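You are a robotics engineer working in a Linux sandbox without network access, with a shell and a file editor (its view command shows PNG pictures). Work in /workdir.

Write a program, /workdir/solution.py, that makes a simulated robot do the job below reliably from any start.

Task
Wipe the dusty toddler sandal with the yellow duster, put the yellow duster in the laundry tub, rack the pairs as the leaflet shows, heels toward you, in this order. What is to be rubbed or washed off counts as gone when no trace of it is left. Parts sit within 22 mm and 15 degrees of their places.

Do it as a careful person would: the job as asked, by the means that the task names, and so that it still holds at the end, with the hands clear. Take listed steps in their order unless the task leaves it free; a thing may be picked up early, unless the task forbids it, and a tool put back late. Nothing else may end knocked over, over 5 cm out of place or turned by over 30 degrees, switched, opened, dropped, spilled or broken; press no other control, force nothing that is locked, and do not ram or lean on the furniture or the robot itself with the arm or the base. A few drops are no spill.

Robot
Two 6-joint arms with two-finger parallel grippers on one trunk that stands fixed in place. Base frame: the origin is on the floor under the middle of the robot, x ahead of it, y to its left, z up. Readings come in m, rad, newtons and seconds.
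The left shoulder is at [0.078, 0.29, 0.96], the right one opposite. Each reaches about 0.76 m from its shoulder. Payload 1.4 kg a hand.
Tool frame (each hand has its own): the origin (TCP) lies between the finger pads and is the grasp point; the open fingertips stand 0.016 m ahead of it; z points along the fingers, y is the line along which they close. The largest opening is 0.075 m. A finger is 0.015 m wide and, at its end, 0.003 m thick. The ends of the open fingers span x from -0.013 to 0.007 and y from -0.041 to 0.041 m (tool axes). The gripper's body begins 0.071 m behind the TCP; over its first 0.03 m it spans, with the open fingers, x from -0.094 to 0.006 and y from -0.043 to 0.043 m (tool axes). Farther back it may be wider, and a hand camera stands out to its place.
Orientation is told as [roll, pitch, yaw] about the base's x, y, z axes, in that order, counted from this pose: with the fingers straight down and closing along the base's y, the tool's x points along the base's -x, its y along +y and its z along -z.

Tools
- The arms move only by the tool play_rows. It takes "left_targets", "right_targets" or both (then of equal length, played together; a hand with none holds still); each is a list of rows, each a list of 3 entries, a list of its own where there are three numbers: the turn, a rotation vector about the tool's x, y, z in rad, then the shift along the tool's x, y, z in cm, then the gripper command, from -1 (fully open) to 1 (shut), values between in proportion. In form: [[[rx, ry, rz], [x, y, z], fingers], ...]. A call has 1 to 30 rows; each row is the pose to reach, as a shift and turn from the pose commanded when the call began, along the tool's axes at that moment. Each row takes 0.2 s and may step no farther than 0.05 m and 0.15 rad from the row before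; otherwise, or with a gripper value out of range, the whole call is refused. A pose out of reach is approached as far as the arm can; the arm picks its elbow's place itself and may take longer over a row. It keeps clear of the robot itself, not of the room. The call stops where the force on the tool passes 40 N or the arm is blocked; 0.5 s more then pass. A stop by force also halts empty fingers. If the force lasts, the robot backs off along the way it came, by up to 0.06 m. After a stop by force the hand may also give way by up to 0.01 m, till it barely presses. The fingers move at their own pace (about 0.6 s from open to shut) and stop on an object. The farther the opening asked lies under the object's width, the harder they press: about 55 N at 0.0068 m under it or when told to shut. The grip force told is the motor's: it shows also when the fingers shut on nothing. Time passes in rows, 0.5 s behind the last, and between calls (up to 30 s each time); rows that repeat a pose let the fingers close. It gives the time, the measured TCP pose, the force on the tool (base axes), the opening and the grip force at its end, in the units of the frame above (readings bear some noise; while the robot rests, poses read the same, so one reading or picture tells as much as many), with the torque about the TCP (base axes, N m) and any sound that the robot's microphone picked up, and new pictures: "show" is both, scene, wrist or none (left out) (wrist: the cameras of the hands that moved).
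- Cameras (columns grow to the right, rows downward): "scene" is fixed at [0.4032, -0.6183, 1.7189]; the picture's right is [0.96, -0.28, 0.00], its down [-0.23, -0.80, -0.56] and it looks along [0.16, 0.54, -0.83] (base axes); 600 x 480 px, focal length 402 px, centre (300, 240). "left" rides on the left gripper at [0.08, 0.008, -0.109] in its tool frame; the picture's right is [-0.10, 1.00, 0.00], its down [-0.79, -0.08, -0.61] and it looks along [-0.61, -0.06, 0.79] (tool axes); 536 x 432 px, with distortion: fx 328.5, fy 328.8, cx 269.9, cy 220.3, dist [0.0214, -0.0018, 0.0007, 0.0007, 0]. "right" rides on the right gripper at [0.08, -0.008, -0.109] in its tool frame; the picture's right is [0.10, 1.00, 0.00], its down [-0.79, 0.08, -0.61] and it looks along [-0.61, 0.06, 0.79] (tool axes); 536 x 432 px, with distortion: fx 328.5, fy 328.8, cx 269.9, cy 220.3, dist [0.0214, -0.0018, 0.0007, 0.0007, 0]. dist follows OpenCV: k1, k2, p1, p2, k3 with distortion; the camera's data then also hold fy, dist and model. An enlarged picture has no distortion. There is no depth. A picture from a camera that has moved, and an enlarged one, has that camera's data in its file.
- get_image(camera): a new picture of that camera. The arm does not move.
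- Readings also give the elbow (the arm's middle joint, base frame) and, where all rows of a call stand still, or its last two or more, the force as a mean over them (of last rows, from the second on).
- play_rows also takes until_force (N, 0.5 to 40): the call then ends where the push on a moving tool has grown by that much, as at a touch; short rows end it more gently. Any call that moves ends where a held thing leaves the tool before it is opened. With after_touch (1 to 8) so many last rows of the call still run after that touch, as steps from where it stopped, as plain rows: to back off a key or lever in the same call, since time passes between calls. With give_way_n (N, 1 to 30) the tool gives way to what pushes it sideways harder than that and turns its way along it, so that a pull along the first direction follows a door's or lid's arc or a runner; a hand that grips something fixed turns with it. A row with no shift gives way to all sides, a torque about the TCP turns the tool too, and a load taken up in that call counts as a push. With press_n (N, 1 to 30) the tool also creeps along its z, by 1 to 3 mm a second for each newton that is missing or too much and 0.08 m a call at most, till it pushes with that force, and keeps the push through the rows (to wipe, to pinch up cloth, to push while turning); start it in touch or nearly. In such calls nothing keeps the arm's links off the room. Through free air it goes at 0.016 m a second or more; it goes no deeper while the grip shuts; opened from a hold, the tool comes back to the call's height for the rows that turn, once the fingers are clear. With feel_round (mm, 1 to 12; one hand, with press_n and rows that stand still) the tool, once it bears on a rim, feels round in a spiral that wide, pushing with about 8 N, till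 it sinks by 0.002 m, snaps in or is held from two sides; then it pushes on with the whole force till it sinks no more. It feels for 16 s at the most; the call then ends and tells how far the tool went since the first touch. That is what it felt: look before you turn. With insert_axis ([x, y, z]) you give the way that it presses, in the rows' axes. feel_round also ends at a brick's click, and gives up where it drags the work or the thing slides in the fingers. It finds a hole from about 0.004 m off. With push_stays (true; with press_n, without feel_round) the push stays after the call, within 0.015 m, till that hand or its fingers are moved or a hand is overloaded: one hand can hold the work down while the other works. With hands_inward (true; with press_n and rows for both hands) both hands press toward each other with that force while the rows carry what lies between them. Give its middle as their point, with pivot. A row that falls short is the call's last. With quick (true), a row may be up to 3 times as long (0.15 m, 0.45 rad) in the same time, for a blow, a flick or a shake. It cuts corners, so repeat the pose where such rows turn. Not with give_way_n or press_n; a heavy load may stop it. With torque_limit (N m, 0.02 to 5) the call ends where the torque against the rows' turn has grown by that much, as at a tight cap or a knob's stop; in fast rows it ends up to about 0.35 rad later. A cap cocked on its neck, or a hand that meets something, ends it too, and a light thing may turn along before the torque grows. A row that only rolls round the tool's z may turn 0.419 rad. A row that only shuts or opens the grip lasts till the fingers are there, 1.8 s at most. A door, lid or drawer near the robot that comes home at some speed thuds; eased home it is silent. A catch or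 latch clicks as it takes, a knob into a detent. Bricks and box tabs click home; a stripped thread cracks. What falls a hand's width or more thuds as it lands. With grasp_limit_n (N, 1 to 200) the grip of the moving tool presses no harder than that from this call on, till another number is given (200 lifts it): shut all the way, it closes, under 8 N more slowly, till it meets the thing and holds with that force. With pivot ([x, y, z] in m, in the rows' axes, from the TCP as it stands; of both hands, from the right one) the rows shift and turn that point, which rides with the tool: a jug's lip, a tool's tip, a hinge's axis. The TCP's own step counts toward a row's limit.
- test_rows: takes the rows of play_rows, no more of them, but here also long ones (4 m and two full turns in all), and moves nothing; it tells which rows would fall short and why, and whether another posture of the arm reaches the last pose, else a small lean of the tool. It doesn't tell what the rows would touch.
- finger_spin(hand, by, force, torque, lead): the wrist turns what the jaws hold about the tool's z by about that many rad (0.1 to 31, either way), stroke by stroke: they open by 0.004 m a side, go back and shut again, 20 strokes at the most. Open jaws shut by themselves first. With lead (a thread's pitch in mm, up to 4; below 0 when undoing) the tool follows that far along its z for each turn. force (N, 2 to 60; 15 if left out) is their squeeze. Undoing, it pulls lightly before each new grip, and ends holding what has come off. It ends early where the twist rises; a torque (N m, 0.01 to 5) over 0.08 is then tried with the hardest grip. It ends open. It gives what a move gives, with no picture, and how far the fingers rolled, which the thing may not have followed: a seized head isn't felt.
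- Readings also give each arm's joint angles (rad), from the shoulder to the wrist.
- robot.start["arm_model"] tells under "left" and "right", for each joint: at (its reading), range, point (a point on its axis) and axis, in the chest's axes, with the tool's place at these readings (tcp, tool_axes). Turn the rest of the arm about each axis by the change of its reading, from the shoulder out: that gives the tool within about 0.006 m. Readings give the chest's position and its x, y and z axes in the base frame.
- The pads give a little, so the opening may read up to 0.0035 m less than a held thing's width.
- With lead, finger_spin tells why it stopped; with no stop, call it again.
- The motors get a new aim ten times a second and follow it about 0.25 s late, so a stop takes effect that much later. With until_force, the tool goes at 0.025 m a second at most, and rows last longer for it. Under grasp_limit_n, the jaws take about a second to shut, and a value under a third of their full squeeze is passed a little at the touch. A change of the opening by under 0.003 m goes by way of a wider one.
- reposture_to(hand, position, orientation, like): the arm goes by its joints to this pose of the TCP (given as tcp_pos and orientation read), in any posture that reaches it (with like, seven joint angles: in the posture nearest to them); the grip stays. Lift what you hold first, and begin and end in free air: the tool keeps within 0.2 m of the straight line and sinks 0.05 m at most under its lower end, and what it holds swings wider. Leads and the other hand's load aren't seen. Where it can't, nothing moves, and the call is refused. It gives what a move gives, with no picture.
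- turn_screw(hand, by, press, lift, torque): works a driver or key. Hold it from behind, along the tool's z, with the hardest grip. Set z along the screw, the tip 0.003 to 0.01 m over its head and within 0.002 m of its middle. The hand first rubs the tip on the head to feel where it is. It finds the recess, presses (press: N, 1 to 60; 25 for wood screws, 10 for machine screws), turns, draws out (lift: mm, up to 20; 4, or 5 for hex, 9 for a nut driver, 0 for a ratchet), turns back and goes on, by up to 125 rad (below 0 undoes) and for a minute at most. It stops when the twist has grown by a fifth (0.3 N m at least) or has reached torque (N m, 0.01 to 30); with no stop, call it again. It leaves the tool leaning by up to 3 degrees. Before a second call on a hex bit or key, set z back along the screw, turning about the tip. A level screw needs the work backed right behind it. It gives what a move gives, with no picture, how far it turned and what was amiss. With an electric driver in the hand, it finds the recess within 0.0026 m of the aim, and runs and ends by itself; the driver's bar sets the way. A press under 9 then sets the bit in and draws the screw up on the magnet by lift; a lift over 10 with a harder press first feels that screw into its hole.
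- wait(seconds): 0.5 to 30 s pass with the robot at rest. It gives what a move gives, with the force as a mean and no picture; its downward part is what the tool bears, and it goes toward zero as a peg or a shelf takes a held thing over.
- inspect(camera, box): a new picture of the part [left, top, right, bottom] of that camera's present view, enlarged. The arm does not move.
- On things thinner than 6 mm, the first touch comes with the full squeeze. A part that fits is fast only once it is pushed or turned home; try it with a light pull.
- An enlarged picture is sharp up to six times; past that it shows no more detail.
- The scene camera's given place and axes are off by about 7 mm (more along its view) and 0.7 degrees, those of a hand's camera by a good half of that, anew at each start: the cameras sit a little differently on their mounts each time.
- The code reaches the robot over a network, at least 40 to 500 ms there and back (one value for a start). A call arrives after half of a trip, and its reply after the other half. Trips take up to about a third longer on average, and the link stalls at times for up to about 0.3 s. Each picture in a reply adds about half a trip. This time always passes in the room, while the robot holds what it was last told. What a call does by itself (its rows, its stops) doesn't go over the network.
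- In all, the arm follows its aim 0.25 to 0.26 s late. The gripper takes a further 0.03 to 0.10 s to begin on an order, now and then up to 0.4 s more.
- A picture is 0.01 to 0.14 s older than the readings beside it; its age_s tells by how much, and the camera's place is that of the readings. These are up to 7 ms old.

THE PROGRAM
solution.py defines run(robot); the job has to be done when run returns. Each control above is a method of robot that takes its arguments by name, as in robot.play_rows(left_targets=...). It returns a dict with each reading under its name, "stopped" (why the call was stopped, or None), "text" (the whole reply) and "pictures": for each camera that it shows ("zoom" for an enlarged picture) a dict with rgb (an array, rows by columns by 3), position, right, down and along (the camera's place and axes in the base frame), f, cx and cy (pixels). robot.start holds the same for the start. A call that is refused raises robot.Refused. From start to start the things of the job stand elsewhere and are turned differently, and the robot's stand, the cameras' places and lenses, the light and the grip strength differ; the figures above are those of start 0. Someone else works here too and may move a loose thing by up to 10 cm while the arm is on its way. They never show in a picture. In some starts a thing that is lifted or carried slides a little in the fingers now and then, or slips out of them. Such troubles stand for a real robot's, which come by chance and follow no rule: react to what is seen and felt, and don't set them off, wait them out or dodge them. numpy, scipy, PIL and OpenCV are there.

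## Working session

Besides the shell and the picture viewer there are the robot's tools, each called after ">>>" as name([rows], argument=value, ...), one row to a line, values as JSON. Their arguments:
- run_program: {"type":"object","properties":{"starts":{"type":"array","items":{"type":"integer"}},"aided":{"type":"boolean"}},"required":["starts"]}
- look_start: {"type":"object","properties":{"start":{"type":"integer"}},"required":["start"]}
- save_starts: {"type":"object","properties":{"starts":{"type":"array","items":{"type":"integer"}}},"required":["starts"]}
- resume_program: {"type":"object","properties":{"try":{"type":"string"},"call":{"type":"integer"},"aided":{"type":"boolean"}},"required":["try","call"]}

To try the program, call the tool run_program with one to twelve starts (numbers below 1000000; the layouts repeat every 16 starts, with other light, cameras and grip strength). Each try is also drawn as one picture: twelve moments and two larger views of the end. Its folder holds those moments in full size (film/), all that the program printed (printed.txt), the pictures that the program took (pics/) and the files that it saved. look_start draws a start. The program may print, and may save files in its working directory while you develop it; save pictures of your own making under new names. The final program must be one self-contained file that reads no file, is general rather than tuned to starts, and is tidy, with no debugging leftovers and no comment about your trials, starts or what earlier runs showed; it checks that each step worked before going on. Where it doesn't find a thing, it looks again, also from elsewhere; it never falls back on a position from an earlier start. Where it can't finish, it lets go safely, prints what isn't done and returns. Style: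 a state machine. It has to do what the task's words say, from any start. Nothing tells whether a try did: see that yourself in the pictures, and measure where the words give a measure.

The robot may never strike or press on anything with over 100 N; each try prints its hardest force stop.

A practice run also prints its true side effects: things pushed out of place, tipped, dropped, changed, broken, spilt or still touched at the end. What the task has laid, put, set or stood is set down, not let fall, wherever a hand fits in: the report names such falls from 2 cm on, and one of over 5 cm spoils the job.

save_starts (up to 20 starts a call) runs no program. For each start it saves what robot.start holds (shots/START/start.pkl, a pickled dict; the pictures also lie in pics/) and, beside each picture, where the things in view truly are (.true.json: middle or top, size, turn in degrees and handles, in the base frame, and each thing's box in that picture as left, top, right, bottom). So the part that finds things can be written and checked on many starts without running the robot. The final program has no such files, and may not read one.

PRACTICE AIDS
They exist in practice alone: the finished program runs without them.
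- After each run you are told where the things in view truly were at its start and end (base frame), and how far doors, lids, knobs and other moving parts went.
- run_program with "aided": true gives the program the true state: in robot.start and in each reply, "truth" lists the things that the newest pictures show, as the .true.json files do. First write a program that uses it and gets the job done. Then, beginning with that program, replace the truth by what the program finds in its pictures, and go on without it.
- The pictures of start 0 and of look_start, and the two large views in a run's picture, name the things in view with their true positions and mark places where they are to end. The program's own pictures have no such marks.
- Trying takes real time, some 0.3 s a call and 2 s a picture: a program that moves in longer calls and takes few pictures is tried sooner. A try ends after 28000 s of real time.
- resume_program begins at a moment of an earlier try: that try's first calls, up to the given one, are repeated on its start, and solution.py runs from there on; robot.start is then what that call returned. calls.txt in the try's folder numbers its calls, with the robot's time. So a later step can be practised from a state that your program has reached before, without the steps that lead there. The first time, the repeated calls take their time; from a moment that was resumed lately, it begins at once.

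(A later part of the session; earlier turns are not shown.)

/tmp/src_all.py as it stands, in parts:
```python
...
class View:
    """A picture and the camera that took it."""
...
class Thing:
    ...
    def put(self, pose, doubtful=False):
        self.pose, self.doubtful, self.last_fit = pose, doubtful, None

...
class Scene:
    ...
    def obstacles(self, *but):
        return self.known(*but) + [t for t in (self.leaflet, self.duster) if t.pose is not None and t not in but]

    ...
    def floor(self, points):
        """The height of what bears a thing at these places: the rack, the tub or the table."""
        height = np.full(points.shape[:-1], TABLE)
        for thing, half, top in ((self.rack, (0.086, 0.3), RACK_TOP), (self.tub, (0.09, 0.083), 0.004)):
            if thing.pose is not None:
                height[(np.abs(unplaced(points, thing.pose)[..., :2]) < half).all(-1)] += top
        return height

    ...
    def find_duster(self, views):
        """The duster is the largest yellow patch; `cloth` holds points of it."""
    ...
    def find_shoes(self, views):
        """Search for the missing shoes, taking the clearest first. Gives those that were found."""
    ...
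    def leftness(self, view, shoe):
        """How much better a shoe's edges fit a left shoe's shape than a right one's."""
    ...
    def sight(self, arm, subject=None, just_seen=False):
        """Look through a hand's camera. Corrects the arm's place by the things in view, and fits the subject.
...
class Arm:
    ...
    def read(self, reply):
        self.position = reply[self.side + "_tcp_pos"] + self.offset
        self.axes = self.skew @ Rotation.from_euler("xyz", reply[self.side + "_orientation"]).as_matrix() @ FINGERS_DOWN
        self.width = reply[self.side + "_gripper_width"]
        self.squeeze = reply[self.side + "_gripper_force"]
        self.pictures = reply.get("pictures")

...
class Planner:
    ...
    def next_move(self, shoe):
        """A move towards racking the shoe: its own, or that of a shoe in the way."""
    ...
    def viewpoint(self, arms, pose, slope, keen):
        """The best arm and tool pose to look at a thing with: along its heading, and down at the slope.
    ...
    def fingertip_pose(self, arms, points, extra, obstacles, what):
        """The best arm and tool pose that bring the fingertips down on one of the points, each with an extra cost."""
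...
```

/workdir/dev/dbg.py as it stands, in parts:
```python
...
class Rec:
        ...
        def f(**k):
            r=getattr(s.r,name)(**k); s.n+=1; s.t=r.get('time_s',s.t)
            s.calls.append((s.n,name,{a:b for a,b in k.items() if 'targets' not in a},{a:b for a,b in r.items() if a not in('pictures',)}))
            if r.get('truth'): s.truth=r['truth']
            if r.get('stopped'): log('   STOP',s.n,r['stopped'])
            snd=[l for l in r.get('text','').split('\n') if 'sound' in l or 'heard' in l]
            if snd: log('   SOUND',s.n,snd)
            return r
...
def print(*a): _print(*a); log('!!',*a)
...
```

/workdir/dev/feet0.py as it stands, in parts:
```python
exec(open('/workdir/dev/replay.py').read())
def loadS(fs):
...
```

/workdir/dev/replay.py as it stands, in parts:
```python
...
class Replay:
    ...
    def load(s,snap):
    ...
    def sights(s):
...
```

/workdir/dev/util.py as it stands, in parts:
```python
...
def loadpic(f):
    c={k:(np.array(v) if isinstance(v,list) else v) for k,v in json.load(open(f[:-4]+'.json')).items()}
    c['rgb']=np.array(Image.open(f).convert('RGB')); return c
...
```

```bash
cd /workdir; cat src/60_plan.py src/70_skills.py
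```

```text
# ---------------------------------------------------------------- planning

NARROW_OPENING = 0.061
WANTED_ROOM = 0.012
FINGERTIP = np.array([0.005, 0.0, 0.016])
CAMERA = np.array([0.08, 0.008, -0.109])

# A way to hold a shoe: so far along it, tilted so, and with the hand's camera at the heel (0) or the toe (pi).
Grasp = namedtuple("Grasp", "arm station tilt facing")
Move = namedtuple("Move", "shoe grasp target cost")


def room(balls, positions, axes, obstacles, lowest=TABLE):
    """How far the balls keep from the table and the obstacles at these tool poses, ignoring what is below `lowest`."""
    points = positions[:, None] + balls[:, :3] @ np.swapaxes(axes, 1, 2)
    points[..., 2] = np.maximum(points[..., 2], np.asarray(lowest)[..., None])
    least = (points[..., 2] - TABLE - balls[:, 3]).min(1)
    for thing in obstacles:
        near = np.linalg.norm(positions - thing.pose[:3], axis=1) < thing.shape.radius + 0.22
        distances = thing.distance(points[near])
        distances = np.where(distances > 0.055, 1.0, distances - balls[:, 3])
        least[near] = np.minimum(least[near], distances.min(1, initial=1.0))
    return least


def strain(arm, positions, axes, lift=0.06):
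    """A cost for tool poses near the limits of an arm; infinite where it could not also lift or aim a bit farther."""
    outward = (positions - arm.kin.base) * [1, 1, 0]
    outward *= 0.008 / np.linalg.norm(outward, axis=-1, keepdims=True)
    slack = np.minimum(arm.slack(positions + outward - 0.008 * UP, axes), arm.slack(positions + lift * UP, axes))
    return np.where(slack > 0.03, 3 * np.maximum(0.3 - slack, 0) ** 2, np.inf)


def crowding(distance):
    """A cost for coming this near to something."""
    return np.where(distance > 0.0015, 1.5 * np.maximum(1 - distance / WANTED_ROOM, 0) ** 2, np.inf)


def tool_poses(shoe, grasp, poses):
    """Where the tool is when it holds the shoe standing at these poses."""
    return (spot((grasp.station, 0, shoe.kind.grip_height), poses),
            attitude(np.asarray(poses)[..., 3] + grasp.facing, grasp.tilt))


def cheapest(costs, what):
    if not np.isfinite(costs).any():
        raise Trouble(f"there is no way to {what}")
    return np.argmin(costs)


class Planner:
    """Chooses tool poses that an arm can reach and that leave the hand room."""

    def __init__(self, scene, arms):
        self.scene, self.arms = scene, arms
        self.grasps = [Grasp(arm, station, tilt, facing) for arm in arms for station in (-0.04, -0.05)
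                       for tilt in deg(np.arange(-12, 64, 3)) for facing in (0.0, np.pi)]

    def costs(self, shoe, poses, obstacles):
        """The cost of each grasp (rows) on the shoe at each pose (columns)."""
        table, balls = np.zeros((len(self.grasps), len(poses))), hand_balls(NARROW_OPENING)
        for row, grasp in zip(table, self.grasps):
            positions, axes = tool_poses(shoe, grasp, poses)
            row += strain(grasp.arm, positions, axes) + 0.1 * abs(grasp.tilt) + 8 * abs(grasp.station + 0.04)
            able = np.isfinite(row)
            row[able] += crowding(room(balls, positions[able], axes[able], obstacles, poses[able, 2] + WANTED_ROOM))
        return table + 0.5

    def free_poses(self, obstacles):
        """Poses on the table at which a shoe would stand clear of all else."""
        poses = grid(np.arange(-0.23, 0.03, 0.02), span(0.6, 0.02), [0.0], deg(np.arange(0, 360, 15)))
        poses[:, :3] = placed(poses[:, :3], self.scene.rack.pose)
        poses = poses[self.scene.on_table(placed(grid([-0.05, 0.05], [-0.015, 0.015], [0.0]), poses)).all(1)]
        for thing in obstacles:
            spine = placed(grid(span(0.045, 0.0225), [0], [0]), poses)
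            poses = poses[thing.distance(spine).min(1) > 0.03 + WANTED_ROOM]
        return poses

    def first_move(self, shoe, obstacles):
        """The first move of the cheapest way to the shoe's place, with the cost of the whole way.

        On the way the shoe may be set down and taken anew, by another grasp or the other hand, up to three times.
        """
        goal = self.scene.goal(shoe)
        take, give = self.costs(shoe, np.array([shoe.pose, goal]), obstacles).T
        best = Move(shoe, self.grasps[(take + give).argmin()], goal, (take + give).min())
        if best.cost > take.min() + give.min() + 1:
            stops = self.free_poses(obstacles)
            way = np.linalg.norm(stops[:, :3] - shoe.pose[:3], axis=1) + np.linalg.norm(stops[:, :3] - goal[:3], axis=1)
            there = self.costs(shoe, stops, obstacles) + 0.15 * way + 0.03 * np.abs(wrap(stops[:, 3]))
            onward = give
            for _ in range(3):
                by_stop = there + (there + onward[:, None]).min(0)
                onward = np.minimum(give, by_stop.min(1, initial=np.inf))
            number = (take + onward).argmin()
            if take[number] + onward[number] < best.cost:
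                best = Move(shoe, self.grasps[number], stops[by_stop[number].argmin()], take[number] + onward[number])
        return best

    def move_aside(self, shoe, away_from):
        """The cheapest move that takes a shoe to a free pose, as far from these points as need be."""
        obstacles = self.scene.obstacles(shoe)
        stops = self.free_poses(obstacles)
        nearest = np.linalg.norm(stops[:, None, :2] - away_from[:, :2], axis=2).min(1)
        costs = self.costs(shoe, shoe.pose[None], obstacles) + self.costs(shoe, stops, obstacles)
        costs += 30 * np.maximum(0.22 - nearest, 0) + 0.1 * np.abs(wrap(stops[:, 3]))
        grasp, stop = np.unravel_index(cheapest(costs, f"move the {shoe.name} aside"), costs.shape)
        return Move(shoe, self.grasps[grasp], stops[stop], costs[grasp, stop])

    def next_move(self, shoe):
        """A move towards racking the shoe: its own, or that of a shoe in the way."""
        move = self.first_move(shoe, self.scene.obstacles(shoe))
        if np.isfinite(move.cost):
            return move
        busy = np.array([shoe.pose[:3], spot((-0.17, 0, 0), self.scene.goal(shoe))])
        loose = [other for other in self.scene.shoes if other is not shoe and not self.scene.racked(other)]
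        loose.sort(key=lambda other: np.linalg.norm(other.pose[:2] - busy[:, :2], axis=1).min())
        for group in [[other] for other in loose[:4]] + [loose[:2], loose[:4]]:
            if group and np.isfinite(self.first_move(shoe, self.scene.obstacles(shoe, *group)).cost):
                return self.move_aside(group[0], busy)
        raise Trouble(f"there is no way to rack the {shoe.name}")

    def set_down(self, shoe, grasp):
        """The move that takes a held shoe to the nearest free pose."""
        obstacles = self.scene.obstacles()
        stops = self.free_poses(obstacles)
        costs = self.costs(shoe, stops, obstacles)[self.grasps.index(grasp)] + 0.1 * np.abs(wrap(stops[:, 3]))
        costs += 3 * np.linalg.norm(stops[:, :3] - grasp.arm.position, axis=1)
        return Move(shoe, grasp, stops[cheapest(costs, f"set the {shoe.name} down")], costs.min())

    def viewpoint(self, arms, pose, slope, keen):
        """The best arm and tool pose to look at a thing with: along its heading, and down at the slope.

        A slope past the vertical looks against the heading. `keen` is the cost of each radian that the look is off.
        """
        yaw, slopes, twist = grid(deg(np.arange(-180, 180, 20)), deg(np.arange(25, 91, 5)), deg(span(120, 30))).T
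        gaze = about(2, pose[3] + yaw) @ about(1, slopes) @ about(0, twist)
        axes, options = gaze @ attitude(0.0, deg(66)), []
        along, across, up = (gaze[..., 0] @ about(2, pose[3])).T
        off = np.abs(np.arctan2(-up, along) - slope) + 2 * np.abs(across)
        for arm in arms:
            to_tool = -axes @ (CAMERA * [1, SIDES[arm.side], 1])
            positions = pose[:3] + 0.02 * UP - gaze[..., 0] * ((0.095 - to_tool[:, 2]) / -up)[:, None] + to_tool
            costs = strain(arm, positions, axes, 0.01) + keen * off + 0.4 * np.abs(twist) + 0.4 * arm.parked
            able = np.isfinite(costs)
            costs[able] += crowding(room(hand_balls(FULL_OPENING), positions[able], axes[able], self.scene.obstacles()) - 0.01)
            options.append((costs.min(), arm, positions[costs.argmin()], axes[costs.argmin()]))
        return options[cheapest([option[0] for option in options], "get a hand's camera there")][1:]

    def wiping_pose(self, arms, sandal):
        """The best arm and tool axes for rubbing a sandal's footbed; the first of the arms is preferred."""
        twist, tilt = grid(deg(np.arange(-180, 180, 20)), deg(np.arange(10, 56, 5))).T
        axes, options = attitude(sandal.pose[3] + twist, tilt), []
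        positions = spot((-0.04, 0, 0.02), sandal.pose) - axes @ FINGERTIP
        for number, arm in enumerate(arms):
            costs = strain(arm, positions + 0.03 * about(2, sandal.pose[3])[:, 0], axes) + strain(arm, positions, axes, 0.15)
            costs += np.abs(tilt - deg(25)) + 2 * np.abs(twist) + 2 * number
            costs += crowding(room(hand_balls(0.0), positions, axes, self.scene.obstacles(sandal)))
            options.append((costs.min(), arm, axes[costs.argmin()]))
        return options[cheapest([option[0] for option in options], "wipe the sandal")][1:]

    def fingertip_pose(self, arms, points, extra, obstacles, what):
        """The best arm and tool pose that bring the fingertips down on one of the points, each with an extra cost."""
        index, twist, tilt = grid(np.arange(len(points)), deg(span(90, 10)), deg(np.arange(10, 66, 5))).T
        tips, options = points[index.astype(int)], []
        for arm in arms:
            outward = tips - arm.kin.base
            axes = attitude(np.arctan2(outward[:, 1], outward[:, 0]) + twist, tilt)
            positions = tips - axes @ FINGERTIP
            costs = strain(arm, positions, axes) + extra[index.astype(int)] + 0.1 * tilt + 0.2 * np.abs(twist)
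            costs += crowding(room(hand_balls(NARROW_OPENING), positions, axes, obstacles, tips[:, 2] + WANTED_ROOM) - 0.004)
            options.append((costs.min(), arm, positions[costs.argmin()], axes[costs.argmin()]))
        return options[cheapest([option[0] for option in options], what)][1:]


# ---------------------------------------------------------------- handling things

CLOTH_HEIGHT = TABLE + 0.22
NO_BALLS = np.zeros((0, 4))


class Hands:
    """What the hands do with shoes and cloth. Each skill raises Trouble where it sees or feels that it failed."""

    def __init__(self, scene, planner, arms):
        self.scene, self.planner, self.arms = scene, planner, arms

    def other(self, arm):
        return self.arms[self.arms[0] is arm]

    def cover(self):
        return np.vstack([arm.balls(arm.position, arm.axes) for arm in self.arms])

    def travel(self, arm, position, axes, lowest=0.0, load=NO_BALLS, step=0.04):
        """Take the tool to a pose, or to above it: straight up, then across at the lowest height that clears all."""
        balls = np.vstack([hand_balls(max(arm.width, arm.opening)), load])
        for height in np.arange(max(lowest, TABLE + 0.04), TABLE + 0.33, 0.01):
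            start, end = (np.r_[point[:2], max(point[2], height)] for point in (arm.aim, position))
            positions, turns = arm.sweep(start, end, axes)
            if room(balls, positions - 0.01 * UP, turns, self.scene.obstacles()).min() >= WANTED_ROOM:
                break
        else:
            raise Trouble(f"the {arm.side} hand has no free way")
        if start[2] > arm.aim[2] + 0.005:
            arm.move(positions[0], turns[0], step=0.02)
        arm.follow(positions, turns, step)
        return end if arm.slack(end, axes) > 0.02 else positions[-1]

    def park(self, arm):
        if not arm.parked and not arm.holds_cloth and not arm.holds_shoe:
            self.travel(arm, arm.rest[0] + arm.offset, arm.skew @ arm.rest[1], step=0.048)

    def look(self, arms, pose, subject=None, slope=deg(65), keen=0.5):
        """Bring a hand's camera over a pose and look; see Planner.viewpoint and Scene.sight."""
        arm, position, axes = self.planner.viewpoint(arms, pose, slope, keen)
        self.park(self.other(arm))
        arm.opening = FULL_OPENING
        self.travel(arm, position, axes)
        return self.scene.sight(arm, subject)

    def look_at(self, arms, shoe, **how):
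        """Bring a shoe's pose up to date by a close look. Gives the view."""
        view, fits = self.look(arms, shoe.pose, shoe, **how)
        shoe.put(fits[shoe].pose if merit(fits[shoe]) > 1.3 else None)
        return view

    def touch_down(self, arm, height, press, beyond):
        """Lower the tool to where it should meet something at this height, until it lags by `press` metres more.

        Goes at most `beyond` metres deeper than expected. Tells how much higher than expected it came to rest.
        """
        lag = arm.position[2] - arm.aim[2]
        arm.shift((height - press - arm.position[2]) * UP, step=0.006)
        while arm.position[2] - arm.aim[2] - lag < 0.6 * press and arm.position[2] > height - beyond:
            arm.shift(-0.6 * press * UP, step=0.005)
        return arm.position[2] - height

    def pick(self, shoe, grasp):
        arm = grasp.arm
        position, axes = tool_poses(shoe, grasp, shoe.pose)
        spare = room(hand_balls(NARROW_OPENING), position[None], axes[None], self.scene.obstacles(shoe), shoe.pose[2] + 0.03)
        arm.opening = NARROW_OPENING + np.clip(spare[0] - 0.007, 0, FULL_OPENING - NARROW_OPENING)
        above = self.travel(arm, position, axes, shoe.solid[..., 2].max() + 0.025)
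        arm.settle(above, axes, 0.003, 1)
        fit, shoe.doubtful = self.scene.sight(arm, shoe, just_seen=True)[1][shoe], True
        if merit(fit) < 1.1 or apart(fit.pose, shoe.pose) > 0.012:
            raise Trouble(f"the {shoe.name} has moved")
        shoe.pose = fit.pose
        position, axes = tool_poses(shoe, grasp, shoe.pose)
        above = np.r_[position[:2], arm.position[2]]
        arm.settle(above, axes)
        arm.shift(position + 0.008 * UP - above, step=0.012)
        if np.linalg.norm(arm.position - position - 0.008 * UP) > 0.022 or arm.settle(position, axes, 0.003, 2) > 0.009:
            raise Trouble(f"the fingers did not get round the {shoe.name}")
        arm.grip(0.0)
        if not arm.holds_shoe:
            raise Trouble(f"the fingers did not close on the heel of the {shoe.name}")
        shoe.put(None)
        shoe.held = True

    def place(self, shoe, grasp, target):
        arm = grasp.arm
        position, axes = tool_poses(shoe, grasp, target)
        outline = (placed(shoe.shape.points[::2], target) - position) @ axes
        above = self.travel(arm, position, axes, position[2] + 0.03, np.c_[outline, np.zeros(len(outline))], 0.03)
        arm.settle(above, axes)
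        arm.shift(position + 0.02 * UP - above, step=0.015)
        if arm.position[2] > position[2] + 0.045:
            raise Trouble(f"the {shoe.name} met something on its way down")
        arm.settle(position + 0.02 * UP, axes, 0.003, 1)
        high = self.touch_down(arm, position[2], 0.006, 0.012)
        if not arm.holds_shoe:
            raise Trouble(f"the {shoe.name} has left the fingers")
        if high > 0.018:
            raise Trouble(f"the {shoe.name} did not come down flat")
        arm.grip(max(NARROW_OPENING, arm.width + 0.016))
        shoe.put(target, doubtful=True)
        shoe.held = False
        arm.shift((shoe.solid[..., 2].max() + 0.03 - position[2]) * UP, step=0.015)

    def pinch_duster(self):
        """Press the open fingers on the duster, shut them and lift it. Gives the arm that holds it."""
        scene, middle = self.scene, self.scene.cloth.mean(0)
        points = scene.cloth[::max(1, len(scene.cloth) // 80)]
        points = np.vstack([np.c_[points[:, :2], scene.floor(points) + rise] for rise in (0, 0.025, 0.05)])
        extra = 400 * ((points - middle + [0.012, 0, 0])[:, :2] ** 2).sum(1) + 80 * (points[:, 2] - scene.floor(points))
        arm, position, axes = self.planner.fingertip_pose(self.arms, points, extra, scene.obstacles(scene.duster), "take the duster")
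        self.park(self.other(arm))
        arm.opening = NARROW_OPENING
        above = self.travel(arm, position, axes, position[2] + 0.06)
        arm.settle(above, axes, 0.004, 1)
        scene.find_duster([scene.zoom(middle + grid([-0.2, 0.2], [-0.2, 0.2], [0.0]))])
        if len(scene.cloth) and np.linalg.norm(scene.cloth.mean(0) - middle) > 0.03:
            raise Trouble("the duster has moved")
        arm.shift(position + 0.03 * UP - above, step=0.015)
        arm.settle(position + 0.03 * UP, axes, 0.004, 1)
        self.touch_down(arm, position[2], 0.014, 0.012)
        arm.grip(0.0)
        scene.duster.pose = None
        arm.shift(0.07 * UP, step=0.015)
        if not arm.holds_cloth:
            raise Trouble("the fingers did not get hold of the duster")
        return arm

    def wipe(self, arm, axes, sandal, back, front):
        """Rub the duster to and fro between two stations of the sandal's footbed, its tail laid behind the heel."""
        def tool(station, height):
            return spot((station, 0, height), sandal.pose) - axes @ FINGERTIP

        start = tool((back + front) / 2, 0.045)
        self.travel(arm, tool(-0.12, 0.2), axes, CLOTH_HEIGHT, step=0.03)
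        arm.follow(np.array([tool(-0.12, 0.045), start]), np.array([axes, axes]), step=0.025)
        arm.settle(start, axes, 0.003, 2)
        self.touch_down(arm, tool(0, 0.02)[2], 0.008, 0.008)
        along, across = about(2, sandal.pose[3]).T[:2]
        lags = {back: -0.014, front: -0.003}
        for end in [back, front] * 5 + [back]:
            drift = (tool(end, 0) - arm.position) @ across * across + (arm.position[2] - arm.aim[2] - 0.015) * UP
            arm.shift(((tool(end, 0) - arm.aim) @ along + lags[end]) * along + (0.4 * drift).clip(-0.003, 0.003), step=0.015)
            miss = tool(end, 0) - arm.position
            lags[end] = np.clip(lags[end] + 0.6 * miss @ along, -0.035, 0.008)
            log('   stroke', end, mm([miss @ along, miss @ across, arm.position[2] - tool(0, 0.02)[2], arm.position[2] - arm.aim[2]]), mm([lags[end]]))
            if arm.position[2] < tool(0, 0.011)[2]:
                break
        arm.move(arm.position + 0.03 * UP, step=0.015)
        arm.move(tool(-0.08, 0.2), step=0.025)

    def stand_by(self, arm, point):
        """Hold the duster over the table, where the arm does not hide this point from the scene camera."""
        positions = self.scene.places(span(0.2, 0.05), span(0.5, 0.05)).reshape(-1, 3)
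        positions = positions[self.scene.on_table(positions)] * [1, 1, 0] + CLOTH_HEIGHT * UP
        outward = positions - arm.kin.base
        axes = attitude(np.arctan2(outward[:, 1], outward[:, 0]), deg(35))
        sight = (self.scene.camera.eye - point) / np.linalg.norm(self.scene.camera.eye - point)
        costs = strain(arm, positions, axes, 0.01) + 0.3 * np.linalg.norm(positions - arm.position, axis=1)
        for number in np.flatnonzero(np.isfinite(costs)):
            balls = np.vstack([arm.balls(positions[number], axes[number]), np.r_[positions[number] - 0.07 * UP, 0.07]])
            clear = (np.linalg.norm(np.cross(balls[:, :3] - point, sight), axis=1) - balls[:, 3]).min()
            costs[number] += 20 * max(0.08 - clear, 0)
        best = cheapest(costs, "hold the duster aside")
        self.travel(arm, positions[best], axes[best], step=0.03)

    def hand_over(self, giver):
        """Pass the hanging duster to the other hand, above the table."""
        taker, side = self.other(giver), SIDES[giver.side]
        meeting = np.array([self.scene.rack.pose[0] - 0.14, 0.0, CLOTH_HEIGHT + 0.04])
        giving, taking = attitude(-side * deg(50), deg(60)), attitude(side * deg(50), deg(85))
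        self.travel(giver, meeting - giving @ FINGERTIP, giving, step=0.03)
        giver.settle(meeting - giving @ FINGERTIP, giving, 0.004, 1)
        position = meeting - 0.045 * UP + 0.005 * taking[:, 2]
        taker.opening = FULL_OPENING
        self.travel(taker, position - 0.09 * taking[:, 2], taking)
        taker.settle(position - 0.09 * taking[:, 2], taking, 0.004, 1)
        taker.shift(0.09 * taking[:, 2], step=0.02)
        taker.settle(position, taking, 0.004, 1)
        taker.grip(0.0)
        if not taker.holds_cloth:
            taker.opening = FULL_OPENING
            taker.shift(-0.1 * taking[:, 2], step=0.02)
            raise Trouble("the other hand did not get hold of the duster")
        giver.grip(0.05)
        giver.shift(-0.1 * giving[:, 2], step=0.025)

    def lay_duster(self, arm, position, axes, into=None):
        """Lower the duster until the tool is at this pose, and let go."""
        self.travel(arm, position, axes, CLOTH_HEIGHT, step=0.03)
        if into:
            self.scene.confirm(into, self.cover())
        arm.move(position + 0.06 * UP, axes, step=0.015)
        arm.settle(position + 0.06 * UP, axes, 0.005, 1)
        arm.shift(-0.06 * UP, step=0.008)
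        arm.grip(NARROW_OPENING)
        arm.move(position + 0.1 * UP - 0.03 * axes[:, 2] * [1, 1, 0], step=0.02)

    def let_go(self, arm):
        """Lower what a hand holds until it rests on whatever is below, and leave it there."""
        lag = arm.position[2] - arm.aim[2]
        while arm.position[2] > self.scene.floor(arm.position[None])[0] + 0.025 and arm.position[2] - arm.aim[2] < lag + 0.02:
            arm.shift(-0.012 * UP, step=0.006)
        arm.grip(max(NARROW_OPENING, arm.width + 0.016))
        arm.shift(0.08 * UP, step=0.015)
```

```bash
cd /workdir; cat src/80_job.py dev/dbg.py dev/replay.py dev/util.py dev/v.py
```

```text
# ---------------------------------------------------------------- the job

# The looks that tell a pair apart: the slope of each (degrees), and the lead that settles it by then.
FEET_LOOKS = ((100, 0.07), (80, 0.07), (110, 0.0))


class State(Enum):
    SURVEY = auto()
    CHOOSE = auto()
    SEARCH = auto()
    LOOK_AROUND = auto()
    ALIGN = auto()
    TELL_FEET = auto()
    EXAMINE = auto()
    FETCH_DUSTER = auto()
    CHECK_DUST = auto()
    WIPE = auto()
    HAND_OVER = auto()
    STOW_DUSTER = auto()
    APPROACH = auto()
    PICK = auto()
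    PLACE = auto()
    RECOVER = auto()
    GIVE_UP = auto()
    DONE = auto()


class Job:
    """The state machine. Each state is the method of its name, which gives the next state."""

    MOST_STEPS = 500
    MOST_SETBACKS = 15
    MOST_WIPES = 10

    def __init__(self, robot):
        self.robot = robot
        self.scene = Scene(robot)
        self.arms = [Arm(robot, side) for side in SIDES]
        self.planner = Planner(self.scene, self.arms)
        self.hands = Hands(self.scene, self.planner, self.arms)
        self.move, self.dusty = None, None
        self.wipes, self.clean_looks = 0, 0
        self.stowed, self.reviewed = False, False

    def run(self):
        state, steps, setbacks = State.RECOVER, 0, 0
        while state is not State.DONE:
            steps += 1
            if steps > self.MOST_STEPS or setbacks > self.MOST_SETBACKS:
                state = State.GIVE_UP
            try:
                state = getattr(self, state.name.lower())()
            except (Trouble, self.robot.Refused) as trouble:
                print(f"{state.name}: {trouble}")
                state, setbacks = State.RECOVER, setbacks + 1
        self.report()

    def report(self):
        undone = ["the sandal is not wiped clean"] * (not self.clean) + ["the duster is not in the tub"] * (not self.stowed)
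        undone += [f"the {shoe.name} is not at its place" for shoe in self.scene.shoes if not self.scene.near_goal(shoe)]
        print("Not done: " + "; ".join(undone) if undone else "Done.")

    @property
    def clean(self):
        return self.clean_looks >= 2

    @property
    def wiped(self):
        return self.clean or self.wipes >= self.MOST_WIPES

    @property
    def duster_arm(self):
        return next((arm for arm in self.arms if arm.holds_cloth), None)

    @property
    def free_arms(self):
        return [arm for arm in self.arms if not arm.holds_cloth and not arm.holds_shoe]

    def lacking(self):
        """The things that the next step needs and whose places are not known."""
        scene = self.scene
        if self.duster_arm:
            needed = [scene.tub if self.wiped else scene.sandal]
        else:
            needed = [scene.tub, *scene.shoes] + [scene.duster] * (not self.stowed)
        return [thing for thing in needed if thing.pose is None]

    def recover(self):
        for arm in self.arms:
            if arm.opening == 0:
                arm.grip(0.0)
            if arm in self.free_arms:
                if self.move and self.move.grasp.arm is arm:
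                    self.move.shoe.held = False
                arm.opening = max(arm.opening, NARROW_OPENING)
                self.hands.park(arm)
            else:
                arm.shift(max(TABLE + 0.17 - arm.aim[2], 0) * UP, step=0.02)
        return State.SURVEY

    def survey(self):
        scene = self.scene
        scene.survey(self.hands.cover())
        self.note_duster()
        return State.CHOOSE

    def note_duster(self):
        scene = self.scene
        if self.duster_arm:
            scene.duster.pose = None
        elif self.wiped and scene.duster.pose is not None and scene.tub.pose is not None:
            self.stowed = scene.duster_in_tub(0.06 if self.stowed else 0.01)

    def choose(self):
        scene = self.scene
        if self.move and self.move.shoe.held:
            self.move = self.planner.set_down(self.move.shoe, self.move.grasp)
            return State.PLACE
        if self.lacking():
            return State.SEARCH
        scene.mark_ground()
        if any(arm.mount is None for arm in self.arms):
            return State.ALIGN
        if self.duster_arm:
            return State.STOW_DUSTER if self.wiped else State.CHECK_DUST
        if not all(shoe.told for shoe in scene.shoes):
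            return State.TELL_FEET
        if any(shoe.doubtful for shoe in scene.shoes):
            return State.EXAMINE
        if not self.stowed:
            return State.FETCH_DUSTER
        shoe = next((shoe for shoe in scene.shoes if not scene.racked(shoe)), None)
        if shoe:
            shoe.reseated += scene.near_goal(shoe)
            self.move, self.reviewed = self.planner.next_move(shoe), False
            return State.APPROACH
        if not self.reviewed:
            for shoe in scene.shoes:
                shoe.doubtful = self.reviewed = True
            return State.EXAMINE
        for arm in self.arms:
            self.hands.park(arm)
        return State.DONE

    def search(self):
        """Take the arms out of the scene camera's way and search its view."""
        if not all(arm.parked for arm in self.free_arms):
            for arm in self.free_arms:
                self.hands.park(arm)
            self.survey()
        self.scene.search()
        return State.LOOK_AROUND if self.lacking() else State.CHOOSE

    def look_around(self):
        """Search with the hands' cameras, from one end of the table to the other."""
        scene = self.scene
        for side in (-0.45, -0.27, -0.09, 0.09, 0.27, 0.45):
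            for ahead in (-0.19, -0.02):
                pose = np.r_[spot((ahead, side, 0.02), scene.rack.pose), 0]
                arms = [arm for arm in self.free_arms if abs(pose[1] - arm.kin.base[1]) < 0.45]
                if not arms:
                    continue
                view = self.hands.look(arms, pose)[0]
                for shoe in scene.find_shoes([view]):
                    shoe.doubtful = True
                if scene.tub.pose is None:
                    scene.find_tub([view])
                if scene.duster.pose is None:
                    scene.find_duster([view])
                    self.note_duster()
                if not self.lacking():
                    return State.CHOOSE
        raise Trouble("not to be found: " + ", ".join(thing.name for thing in self.lacking()))

    def align(self):
        """Learn where each hand truly is, by a look at the rack and the shoes before it."""
        for arm in self.arms[::-1]:
            if arm.mount is None:
                self.hands.look([arm], np.r_[spot((-0.17, 0.2 * SIDES[arm.side], 0), self.scene.rack.pose), 0])
        return State.CHOOSE

    def nearest(self, shoes):
        active = min(self.free_arms, key=lambda arm: arm.parked)
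        return min(shoes, key=lambda shoe: np.linalg.norm(shoe.pose[:3] - active.position))

    def tell_feet(self):
        """Tell left shoes from right ones by how they curve, seen from above, and the dusty sandal from its mate."""
        scene = self.scene
        leftness, dust = dict.fromkeys(scene.shoes, 0.0), {}
        for slope, clear in FEET_LOOKS:
            untold = [shoe for shoe in scene.shoes if not shoe.told]
            for shoe in sorted(untold, key=lambda shoe: -shoe.pose[1]):
                view = self.hands.look_at(self.free_arms, shoe, slope=deg(slope), keen=4)
                if shoe.pose is None:
                    return State.SURVEY
                leftness[shoe] += scene.leftness(view, shoe)
                if shoe.kind is KINDS["sandal"]:
                    dust[shoe] = np.nansum(scene.dust(view, shoe))
            for left, right in zip(untold[::2], untold[1::2]):
                lead = leftness[left] - leftness[right]
                if abs(lead) >= clear:
                    left.told = right.told = True
                    if left in dust:
                        scene.sandal = left if (dust[left] > dust[right]) == (lead > 0) else right
                    if lead < 0:
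                        left.pose, right.pose = right.pose, left.pose
        return State.SURVEY

    def examine(self):
        """Look at the doubtful shoes from nearby, the nearest first."""
        while doubtful := [shoe for shoe in self.scene.shoes if shoe.doubtful]:
            self.hands.look_at(self.free_arms, self.nearest(doubtful))
        return State.SURVEY

    def fetch_duster(self):
        arm = self.hands.pinch_duster()
        self.hands.stand_by(arm, self.scene.sandal.pose[:3])
        return State.SURVEY

    def check_dust(self):
        """See where the sandal stands now and what dust is left. It is clean once two looks in a row show none."""
        scene, sandal = self.scene, self.scene.sandal
        self.hands.stand_by(self.duster_arm, sandal.pose[:3])
        scene.cover = self.hands.cover()
        view = scene.close_up(sandal.pose)
        fit = locate(view, sandal.shape, sandal.pose, scene.solids(sandal))
        sandal.put(fit.pose if merit(fit) > 1.5 else None)
        if sandal.pose is None:
            return State.SURVEY
        dust = scene.dust(view, sandal)
        log('   dust', dust, merit(fit), fit.share, truth_of(self.robot, sandal, sandal.pose))
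        self.dusty = ~(dust < 0.035)
        self.clean_looks = 0 if self.dusty.any() else self.clean_looks + 1
        return State.SURVEY if self.wiped else State.WIPE

    def wipe(self):
        holder, sandal = self.duster_arm, self.scene.sandal
        arm, axes = self.planner.wiping_pose([holder, self.hands.other(holder)], sandal)
        if arm is not holder:
            return State.HAND_OVER
        rear, front = self.dusty | ~self.dusty.any()
        self.wipes += 1
        self.hands.wipe(arm, axes, sandal, -0.062 if rear else -0.045, -0.026 if front else -0.04)
        return State.CHECK_DUST

    def hand_over(self):
        giver = self.duster_arm
        self.hands.hand_over(giver)
        self.hands.park(giver)
        return State.SURVEY

    def stow_duster(self):
        scene = self.scene
        points = placed(grid(span(0.03, 0.01), span(0.03, 0.01), np.arange(0.025, 0.11, 0.015)), scene.tub.pose)
        extra = 400 * ((points - scene.tub.pose[:3])[:, :2] ** 2).sum(1) + 12 * (points[:, 2] - TABLE)
        arm, position, axes = self.planner.fingertip_pose(self.arms, points, extra, scene.obstacles(), "reach into the tub")
        if arm is not self.duster_arm:
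            return State.HAND_OVER
        self.hands.lay_duster(arm, position, axes, scene.tub)
        self.hands.park(arm)
        return State.SURVEY

    def approach(self):
        shoe, grasp = self.move.shoe, self.move.grasp
        before = shoe.pose
        self.hands.look_at([grasp.arm], shoe, slope=deg(115 if grasp.facing else 65))
        return State.SURVEY if shoe.pose is None or apart(shoe.pose, before) > 0.012 else State.PICK

    def pick(self):
        self.hands.pick(self.move.shoe, self.move.grasp)
        return State.PLACE

    def place(self):
        self.hands.place(*self.move[:3])
        return State.EXAMINE

    def give_up(self):
        """Set down what the hands hold and take them away, as far as that can be done."""
        for arm in self.arms:
            with suppress(Trouble, self.robot.Refused):
                if arm.holds_shoe and self.move:
                    self.hands.place(*self.planner.set_down(self.move.shoe, self.move.grasp)[:3])
            with suppress(Trouble, self.robot.Refused):
                if arm not in self.free_arms:
                    self.hands.let_go(arm)
                self.hands.park(arm)
        return State.DONE


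def run(robot):
    Job(robot).run()


# ======== development only
import pickle, time, traceback
np.set_printoptions(precision=4, suppress=True, linewidth=200)
LOG=open('log.txt','w')
def log(*a): LOG.write(' '.join(str(x) for x in a)+'\n'); LOG.flush()
def mm(v): return (np.asarray(v)*1000).round().astype(int).tolist()
class Rec:
    def __init__(s,robot): s.r=robot; s.start=robot.start; s.Refused=robot.Refused; s.n=0; s.calls=[]; s.truth=robot.start.get('truth'); s.t=0
    def __getattr__(s,name):
        def f(**k):
            r=getattr(s.r,name)(**k); s.n+=1; s.t=r.get('time_s',s.t)
            s.calls.append((s.n,name,{a:b for a,b in k.items() if 'targets' not in a},{a:b for a,b in r.items() if a not in('pictures',)}))
            if r.get('truth'): s.truth=r['truth']
            if r.get('stopped'): log('   STOP',s.n,r['stopped'])
            snd=[l for l in r.get('text','').split('\n') if 'sound' in l or 'heard' in l]
            if snd: log('   SOUND',s.n,snd)
            return r
        return f
def kname(shoe): return shoe.name.split()[1]
def tpose(t): return np.array([t['centre'][0],t['centre'][1],t['centre'][2]-t['size'][2]/2,np.radians(t['yaw']+90)])
def truth_of(R,shoe,p):
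    T=[t for t in (R.truth or []) if kname(shoe) in t['name'] and 'centre' in t and 'size' in t]
    if not T: return '-'
    t=min(T,key=lambda t:np.linalg.norm(np.array(t['centre'][:2])-p[:2])); q=tpose(t)
    return f"true{mm(q[:3])} {np.degrees(wrap(q[3])):.0f} tilt{t['tilt']} d{mm(p[:2]-q[:2])} {np.degrees(wrap(p[3]-q[3])):.0f}"
SNAP=[]
def snap(job,tag):
    SNAP.append(dict(n=job.robot.n,tag=tag,poses={t.name:None if t.pose is None else t.pose.copy() for t in [job.scene.rack,job.scene.tub,job.scene.duster,job.scene.leaflet]+job.scene.shoes},
        arms={a.side:dict(offset=a.offset.copy(),skew=a.skew.copy(),mount=a.mount,aim=a.aim.copy(),aim_axes=a.aim_axes.copy(),opening=a.opening) for a in job.arms},ground=job.scene.ground,sway=getattr(job.scene,'sway',None),
        flags={k:v for k,v in job.__dict__.items() if isinstance(v,(int,bool,float))}))
def wrap_method(cls,name,after=None,before=None):
    f=getattr(cls,name)
    def g(self,*a,**k):
        b=before(self,*a,**k) if before else None
        r=f(self,*a,**k)
        if after: after(self,r,b,*a,**k)
        return r
    setattr(cls,name,g)
JOB=[]
for st in State:
    if hasattr(Job,st.name.lower()):
        def before(job,st=st):
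            m=job.move; extra=''
            if st.name=='APPROACH': extra=f"{m.shoe.name} {m.grasp.arm.side} tilt{np.degrees(m.grasp.tilt):.0f} st{m.grasp.station} f{m.grasp.facing:.0f} -> {mm(m.target[:3])} {np.degrees(m.target[3]):.0f} cost{m.cost:.2f}"
            log(f"{job.robot.n} t{job.robot.t:.0f} {st.name}",extra); snap(job,st.name)
        wrap_method(Job,st.name.lower(),before=before)
def after_sight(sc,r,b,arm,subject=None,**k):
    fits=r[1]
    log(f"   sight#{sc.robot.n} {arm.side} off{mm(arm.offset)} skew{np.degrees(turn_vector(arm.skew)).round(1).tolist()}",' '.join(f"{t.name[0]}{t.name.split()[-1][:2]}:{merit(f):.1f}/{f.share:.1f}" for t,f in fits.items()))
    if subject: log(f"     {subject.name} moved{mm(fits[subject].pose[:2]-b[:2])} {np.degrees(wrap(fits[subject].pose[3]-b[3])):.0f}",truth_of(sc.robot,subject,fits[subject].pose))
def before_sight(sc,arm,subject=None,**k):
    snap(JOB[0],('sight',arm.side,subject.name if subject else None)); return subject.pose.copy() if subject else None
wrap_method(Scene,'sight',after_sight,before_sight)
def after_survey(sc,r,b,cover):
    lost=[f"{t.name} {merit(f):.1f}/{f.share:.1f}->{merit(t.last_fit):.1f}/{t.last_fit.share:.1f} {1000*apart(f.pose,t.last_fit.pose):.0f}" for t,d,f in b if t.doubtful and not d]
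    if lost: log('   doubt',lost)
wrap_method(Scene,'survey',after_survey,lambda sc,cover:[(t,t.doubtful,t.last_fit) for t in sc.known()])
def after_search(sc,r,b):
    for s in b: log('   found',s.name,None if s.pose is None else truth_of(sc.robot,s,s.pose))
wrap_method(Scene,'search',after_search,lambda sc:sc.missing())
def after_left(sc,r,b,view,shoe):
    e=unplaced(view.eye,shoe.pose); log(f"     leftness {shoe.name} y{shoe.pose[1]:.2f} {100*r:.1f} side{e[1]*1000:.0f} el{np.degrees(np.arctan2(e[2],-e[0])):.0f}",sc.dust(view,shoe) if 'sandal' in shoe.name else '')
wrap_method(Scene,'leftness',after_left)
wrap_method(Job,'tell_feet',lambda j,r,b:log('   TOLD',[(l.pose[1]>r.pose[1])==(kname(l)=='sandal') for l,r in zip(j.scene.shoes[::2],j.scene.shoes[1::2]) if l.pose is not None and r.pose is not None],j.scene.sandal and j.scene.sandal.name))
def cheat(job,*a):
    if CHEAT:
        for l,r in zip(job.scene.shoes[::2],job.scene.shoes[1::2]):
            if (l.pose[1]>r.pose[1])!=(kname(l)=='sandal'): (l.pose,l.doubtful),(r.pose,r.doubtful)=(r.pose,r.doubtful),(l.pose,l.doubtful); l.last_fit=r.last_fit=None
def before_choose(job):
    if not job.lacking() and not hasattr(job,'cheated'): job.cheated=True; cheat(job)
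wrap_method(Job,'choose',before=before_choose)
wrap_method(Arm,'settle',lambda a,r,b,p,*k,**kk:VERBOSE and log(f"   settle {a.side} {mm(b)}->{mm(a.position-p)} calls..{a.robot.n}"),lambda a,p,*k,**kk:a.position-p)
wrap_method(Arm,'grip',lambda a,r,b,o,**k:log(f"   grip#{a.robot.n} {a.side} {o:.3f} w{a.width:.4f} f{a.squeeze:.0f} at{mm(a.position)}"))
wrap_method(Hands,'touch_down',lambda h,r,b,a,*k:log(f"   touch {1000*r:.0f} lag{mm(a.position-a.aim)}"))
CHEAT=False; VERBOSE=True
_print=print
def print(*a): _print(*a); log('!!',*a)
def run(robot):
    R=Rec(robot); t0=time.time(); c0=time.process_time()
    try:
        job=Job(R); JOB.append(job); setup(job); job.run()
    except Exception: _print(traceback.format_exc()[-900:]); log(traceback.format_exc())
    finally:
        log(f'end calls {R.n} sim {R.t:.0f} real {time.time()-t0:.0f} cpu {time.process_time()-c0:.0f}'); pickle.dump((R.calls,SNAP),open('rec.pkl','wb'))
def setup(job): pass
import sys; sys.path.insert(0,'/workdir/dev')
UPTO='9'
exec(open('/workdir/dev/env.py').read())
def log(*a): pass
def mm(v): return (np.asarray(v)*1000).round().astype(int).tolist()
class Fake:
    Refused=ValueError
    def __init__(s,start): s.start=start; s.reply=None
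    def play_rows(s,**k): return s.reply
_S={}
def start_of(run):
    s=int(run.split('start')[1])%16
    if s not in _S:
        d=pickle.load(open(f'/workdir/shots/{s}/start.pkl','rb')); _S[s]=d
    return _S[s]
class Replay:
    def __init__(s,run):
        s.run=run; s.calls,s.snaps,s.P=rec(run); s.C={c[0]:c for c in s.calls}
        s.robot=Fake(start_of(run)); s.job=Job(s.robot); s.scene=s.job.scene
        s.things={t.name:t for t in [s.scene.rack,s.scene.tub,s.scene.duster,s.scene.leaflet]+s.scene.shoes}
        s.arms={a.side:a for a in s.job.arms}
    def load(s,snap):
        for k,p in snap['poses'].items(): s.things[k].put(None if p is None else p.copy())
        for k,a in snap['arms'].items():
            for kk,v in a.items(): setattr(s.arms[k],kk,v)
        s.scene.ground=snap['ground']
        for n in range(snap['n'],0,-1):
            if 'left_tcp_pos' in s.C[n][3]:
                for a in s.arms.values(): a.read(s.C[n][3])
                break
    def sights(s):
        st=None
        for sn in s.snaps:
            if isinstance(sn['tag'],str): st=sn['tag']; continue
            n=sn['n']+1
            if n not in s.P: continue
            s.load(sn); side=sn['tag'][1]
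            s.robot.reply=dict(s.C[n][3],pictures={side:loadpic(s.P[n])})
            yield n,st,s.arms[side],s.things.get(sn['tag'][2])
    def truth(s,n,shoe,p):
        T=[t for t in s.C[n][3].get('truth') or [] if shoe.name.split()[1] in t['name'] and 'centre' in t and 'size' in t]
        if not T: return None
        return tpose(min(T,key=lambda t:np.linalg.norm(np.array(t['centre'][:2])-p[:2])))
import numpy as np, cv2, pickle, json, glob, sys
from PIL import Image
from scipy.spatial.transform import Rotation as Rot
sys.path.insert(0,'/workdir/dev')
from montage import mont
np.set_printoptions(precision=4, suppress=True, linewidth=200)
def rv(v): return Rot.from_rotvec(np.asarray(v,float)).as_matrix()
def lg(R): return Rot.from_matrix(R).as_rotvec()
DOWN=np.diag([-1.,1,-1])
def readR(o): return Rot.from_euler('xyz',o).as_matrix()@DOWN
def px(cam,p):
    d=np.array(p)-cam['position']; z=d@cam['along']
    return np.stack([cam['cx']+cam['f']*(d@cam['right'])/z, cam['cy']+cam['f']*(d@cam['down'])/z],-1)
def save(im,name='a'): Image.fromarray(np.clip(im,0,255).astype(np.uint8)).save(f'/workdir/dev/{name}.png')
def gam(im,g=0.6): return (255*(im/255.)**g).astype(np.uint8)
def poly(im,u,c,closed=False,t=1): cv2.polylines(im,[np.round(np.array(u)*16).astype(np.int32)],closed,c,t,cv2.LINE_AA,4)
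def loadpic(f):
    c={k:(np.array(v) if isinstance(v,list) else v) for k,v in json.load(open(f[:-4]+'.json')).items()}
    c['rgb']=np.array(Image.open(f).convert('RGB')); return c
def topview(cam,c,yaw,z,L=0.09,W=0.045,res=0.00025):
    ya=np.radians(yaw+90); u=np.array([np.cos(ya),np.sin(ya),0]); v=np.array([-u[1],u[0],0])
    A,B=np.meshgrid(np.arange(L,-L,-res),np.arange(W,-W,-res),indexing='ij')
    P=np.array([c[0],c[1],z])+A[...,None]*u+B[...,None]*v
    m=px(cam,P).astype(np.float32)
    return cv2.remap(cam['rgb'],m[...,0],m[...,1],cv2.INTER_CUBIC)
def rec(run):
    """calls, snaps, {call number: picture file}"""
    calls,snaps=pickle.load(open(run+'/rec.pkl','rb'))
    files=[f for f in sorted(glob.glob(run+'/pics/*.png'),key=lambda f:int(f.split('/')[-1].split('_')[0])) if not f.split('/')[-1].startswith('000_')]
    ns=[n for n,name,k,_ in calls if name in('inspect','get_image') or k.get('show')]
    if len(ns)!=len(files): print('mismatch',run,len(ns),len(files))
    return calls,snaps,dict(zip(ns,files))
import sys; sys.path.insert(0,'/workdir/dev')
from util import *
run=sys.argv[1]; c,s,P=rec(run)
ims=[gam(loadpic(P[int(n)])['rgb'],0.7) for n in sys.argv[2:]]
ims=[cv2.resize(i,(536,432)) for i in ims]
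while len(ims)%3: ims.append(ims[0]*0)
save(np.vstack([np.hstack(ims[i:i+3]) for i in range(0,len(ims),3)]))
```

```bash
cd /workdir; ls runs/022_start20 runs/022_start21; tail -5 runs/022_start20/log.txt; tail -5 runs/022_start21/log.txt; cat runs/022_start20/printed.txt; cat runs/022_start21/printed.txt; tail -3 runs/022_start20/calls.txt; tail -3 runs/022_start21/calls.txt; free -m; cat /sys/fs/cgroup/memory.max /sys/fs/cgroup/memory.events 2>/dev/null; dmesg 2>/dev/null | tail; ls -la --time-style=full-iso runs/022_start2[01]/log.txt
```

```text
runs/022_start20:
calls.txt
film
film.png
log.txt
pics
printed.txt
solution.py

runs/022_start21:
calls.txt
film
film.png
log.txt
pics
printed.txt
solution.py
   grip#120 right 0.000 w0.0019 f54 at[588, 5, 954]
   grip#121 left 0.050 w0.0498 f0 at[587, 19, 1013]
123 t289 SURVEY 
125 t289 CHOOSE 
125 t289 STOW_DUSTER 
     leftness right slip-on y-0.36 0.6 side-25 el89 
   TOLD [np.True_, np.True_, np.True_, np.True_] left sandal
36 t113 SURVEY 
38 t113 CHOOSE 
38 t113 FETCH_DUSTER 
123 288.6 s play_rows
124 289.1 s inspect
125 290.1 s inspect
36 112.9 s play_rows
37 114.3 s inspect
38 114.8 s inspect
               total        used        free      shared  buff/cache   available
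Mem:            3987         389        3543          13         289        3597
Swap:              0           0           0
-rw-r--r-- 1 agent agent 5647 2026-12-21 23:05:35.974897534 +0000 runs/022_start20/log.txt
-rw-r--r-- 1 agent agent 2709 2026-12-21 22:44:55.246897534 +0000 runs/022_start21/log.txt
```

```bash
cd /workdir; cat dev/env.py; df -h /workdir | tail -1; du -sh runs; ps aux --sort=-rss | head -8
```

```text
import sys,os; sys.path.insert(0,'/workdir/dev')
from util import *; from data import *
def _load(upto):
    code=''.join(open(f).read() for f in sorted(glob.glob('/workdir/src/*.py')) if os.path.basename(f)<upto)
    open('/tmp/src_all.py','w').write(code); return compile(code,'/tmp/src_all.py','exec')
exec(_load(globals().get('UPTO','4')))
CAM=pickle.load(open('/workdir/dev/fit.pkl','rb'))[1]
def true_view(pic,s):
    v=View(pic); v.eye=v.eye+CAM[s][:3]; v.axes=v.axes@turn(CAM[s][3:]); return v
def true_shoes(truth):
    T=[t for t in truth if kind(t)]; out=[]
    for t in T:
        mate=[o for o in T if o is not t and kind(o)==kind(t)]
        foot=1 if (not mate or (t['centre'][1]>mate[0]['centre'][1])==(kind(t)=='sandal')) else -1
        out.append((kind(t),foot,tpose(t)))
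    return out
def true_rack(d):
    r=np.round((d['rack'][:2]-[.721,.05])/.05)*.05+[.721,.05]; return np.array([r[0],r[1],.74,0])
def true_tub(truth):
    t=[t for t in truth if t['name']=='tub'][0]; return np.array([*t['top'][:2],.74,np.radians(t['yaw']+90)])
NONE=np.zeros((0,3,3))
def outline(im,view,shape,pose,col=(0,255,0),others=NONE):
    u=view.project(placed(shape.points,pose))[0]
    for e in shape.marks(view,pose,others)[2]: poly(im,u[e],col)
    return im
/dev/vda        252G  3.1G   79G   4% /
1.5G	runs
USER       PID %CPU %MEM    VSZ   RSS TTY      STAT START   TIME COMMAND
root         1  0.4  0.2  62500 11696 ?        S<Ll 18:46   1:09 /process_api --firecracker-init --addr 0.0.0.0:2024 --max-ws-buffer-size 32768 --block-local-connections --log-vsock-port 5002 --control-vsock-port 5001 --listen-vsock-port 2024 --tcp-readiness-only --auth-required
agent    32630  0.0  0.1   7112  4228 ?        R    23:34   0:00 ps aux --sort=-rss
agent      439  0.0  0.0   6116  3596 ?        Ss   18:47   0:00 bash /dev/fd/3
agent    32623  0.0  0.0   6116  3424 ?        S    23:34   0:00 bash /dev/fd/3
agent    32631  0.0  0.0   7696  3224 ?        S    23:34   0:00 head -8
agent    32624  0.0  0.0   5856  2876 ?        S    23:34   0:00 bash /dev/fd/3
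```

```bash
cd /workdir; cat > dev/t_mem.py <<'EOF'
import sys,time,tracemalloc,resource; sys.path.insert(0,'/workdir/dev')
exec(open('/workdir/dev/replay.py').read())
def rss(): return resource.getrusage(resource.RUSAGE_SELF).ru_maxrss//1024
print('import',rss())
R=Replay(sys.argv[1]); print('loaded',rss())
tracemalloc.start()
def peak(name,f):
    tracemalloc.reset_peak(); c0=tracemalloc.get_traced_memory()[0]; t=time.process_time()
    try: r=f()
    except Trouble as e: r=None; print(e)
    c,p=tracemalloc.get_traced_memory(); print(name,'peakMB',(p-c0)>>20,'keptMB',(c-c0)>>20,'t %.1f'%(time.process_time()-t),'rss',rss()); return r
sn=[s for s in R.snaps if s['tag']=='FETCH_DUSTER'][0]; R.load(sn); sc=R.scene; job=R.job
for t in sc.obstacles(): peak('field '+t.name,lambda:t.shape.field)
views=peak('views',lambda:[View(loadpic(R.P[n])) for n in (sn['n']-1,sn['n'])]); print(views[0].size)
sc.views=views; sc.find_duster(views)
middle=sc.cloth.mean(0); points = sc.cloth[::max(1, len(sc.cloth) // 80)]
points = np.vstack([np.c_[points[:, :2], sc.floor(points) + rise] for rise in (0, 0.025, 0.05)])
extra = 400 * ((points - middle + [0.012, 0, 0])[:, :2] ** 2).sum(1) + 80 * (points[:, 2] - sc.floor(points))
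peak('fingertip',lambda:job.planner.fingertip_pose(job.arms, points, extra, sc.obstacles(sc.duster), "take the duster"))
peak('next_move',lambda:job.planner.next_move(sc.shoes[0]))
peak('next_move',lambda:job.planner.next_move(sc.shoes[2]))
peak('viewpoint',lambda:job.planner.viewpoint(job.arms,sc.shoes[0].pose,1.1,.5))
for s in sc.shoes: s.put(None)
peak('find_shoes',lambda:sc.find_shoes(views))
for i,(n,st,arm,sub) in enumerate(R.sights()):
    if sub: peak('sight',lambda:sc.sight(arm,sub)); peak('leftness',lambda:sc.leftness(sc.sight(arm,sub)[0],sub)); break
EOF
OMP_NUM_THREADS=1 python3 dev/t_mem.py runs/022_start16
```

```text
import 99
loaded 169
field rack peakMB 39 keptMB 3 t 0.2 rss 188
field tub peakMB 58 keptMB 4 t 0.2 rss 211
field left clog peakMB 30 keptMB 2 t 0.1 rss 211
field right clog peakMB 30 keptMB 2 t 0.1 rss 211
field left sandal peakMB 30 keptMB 2 t 0.1 rss 211
field right sandal peakMB 30 keptMB 2 t 0.1 rss 211
field left trainer peakMB 35 keptMB 2 t 0.1 rss 211
field right trainer peakMB 35 keptMB 2 t 0.1 rss 211
field left slip-on peakMB 30 keptMB 2 t 0.1 rss 211
field right slip-on peakMB 30 keptMB 2 t 0.1 rss 211
field leaflet peakMB 96 keptMB 7 t 0.7 rss 297
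field duster peakMB 30 keptMB 2 t 0.1 rss 297
views peakMB 76 keptMB 38 t 0.2 rss 297
[600 480]
fingertip peakMB 241 keptMB 5 t 4.7 rss 485
next_move peakMB 0 keptMB 0 t 0.5 rss 485
next_move peakMB 0 keptMB 0 t 0.6 rss 485
viewpoint peakMB 3 keptMB 0 t 0.0 rss 485
find_shoes peakMB 47 keptMB 29 t 21.4 rss 485
sight peakMB 49 keptMB 39 t 1.1 rss 485
leftness peakMB 54 keptMB 0 t 1.3 rss 485
```

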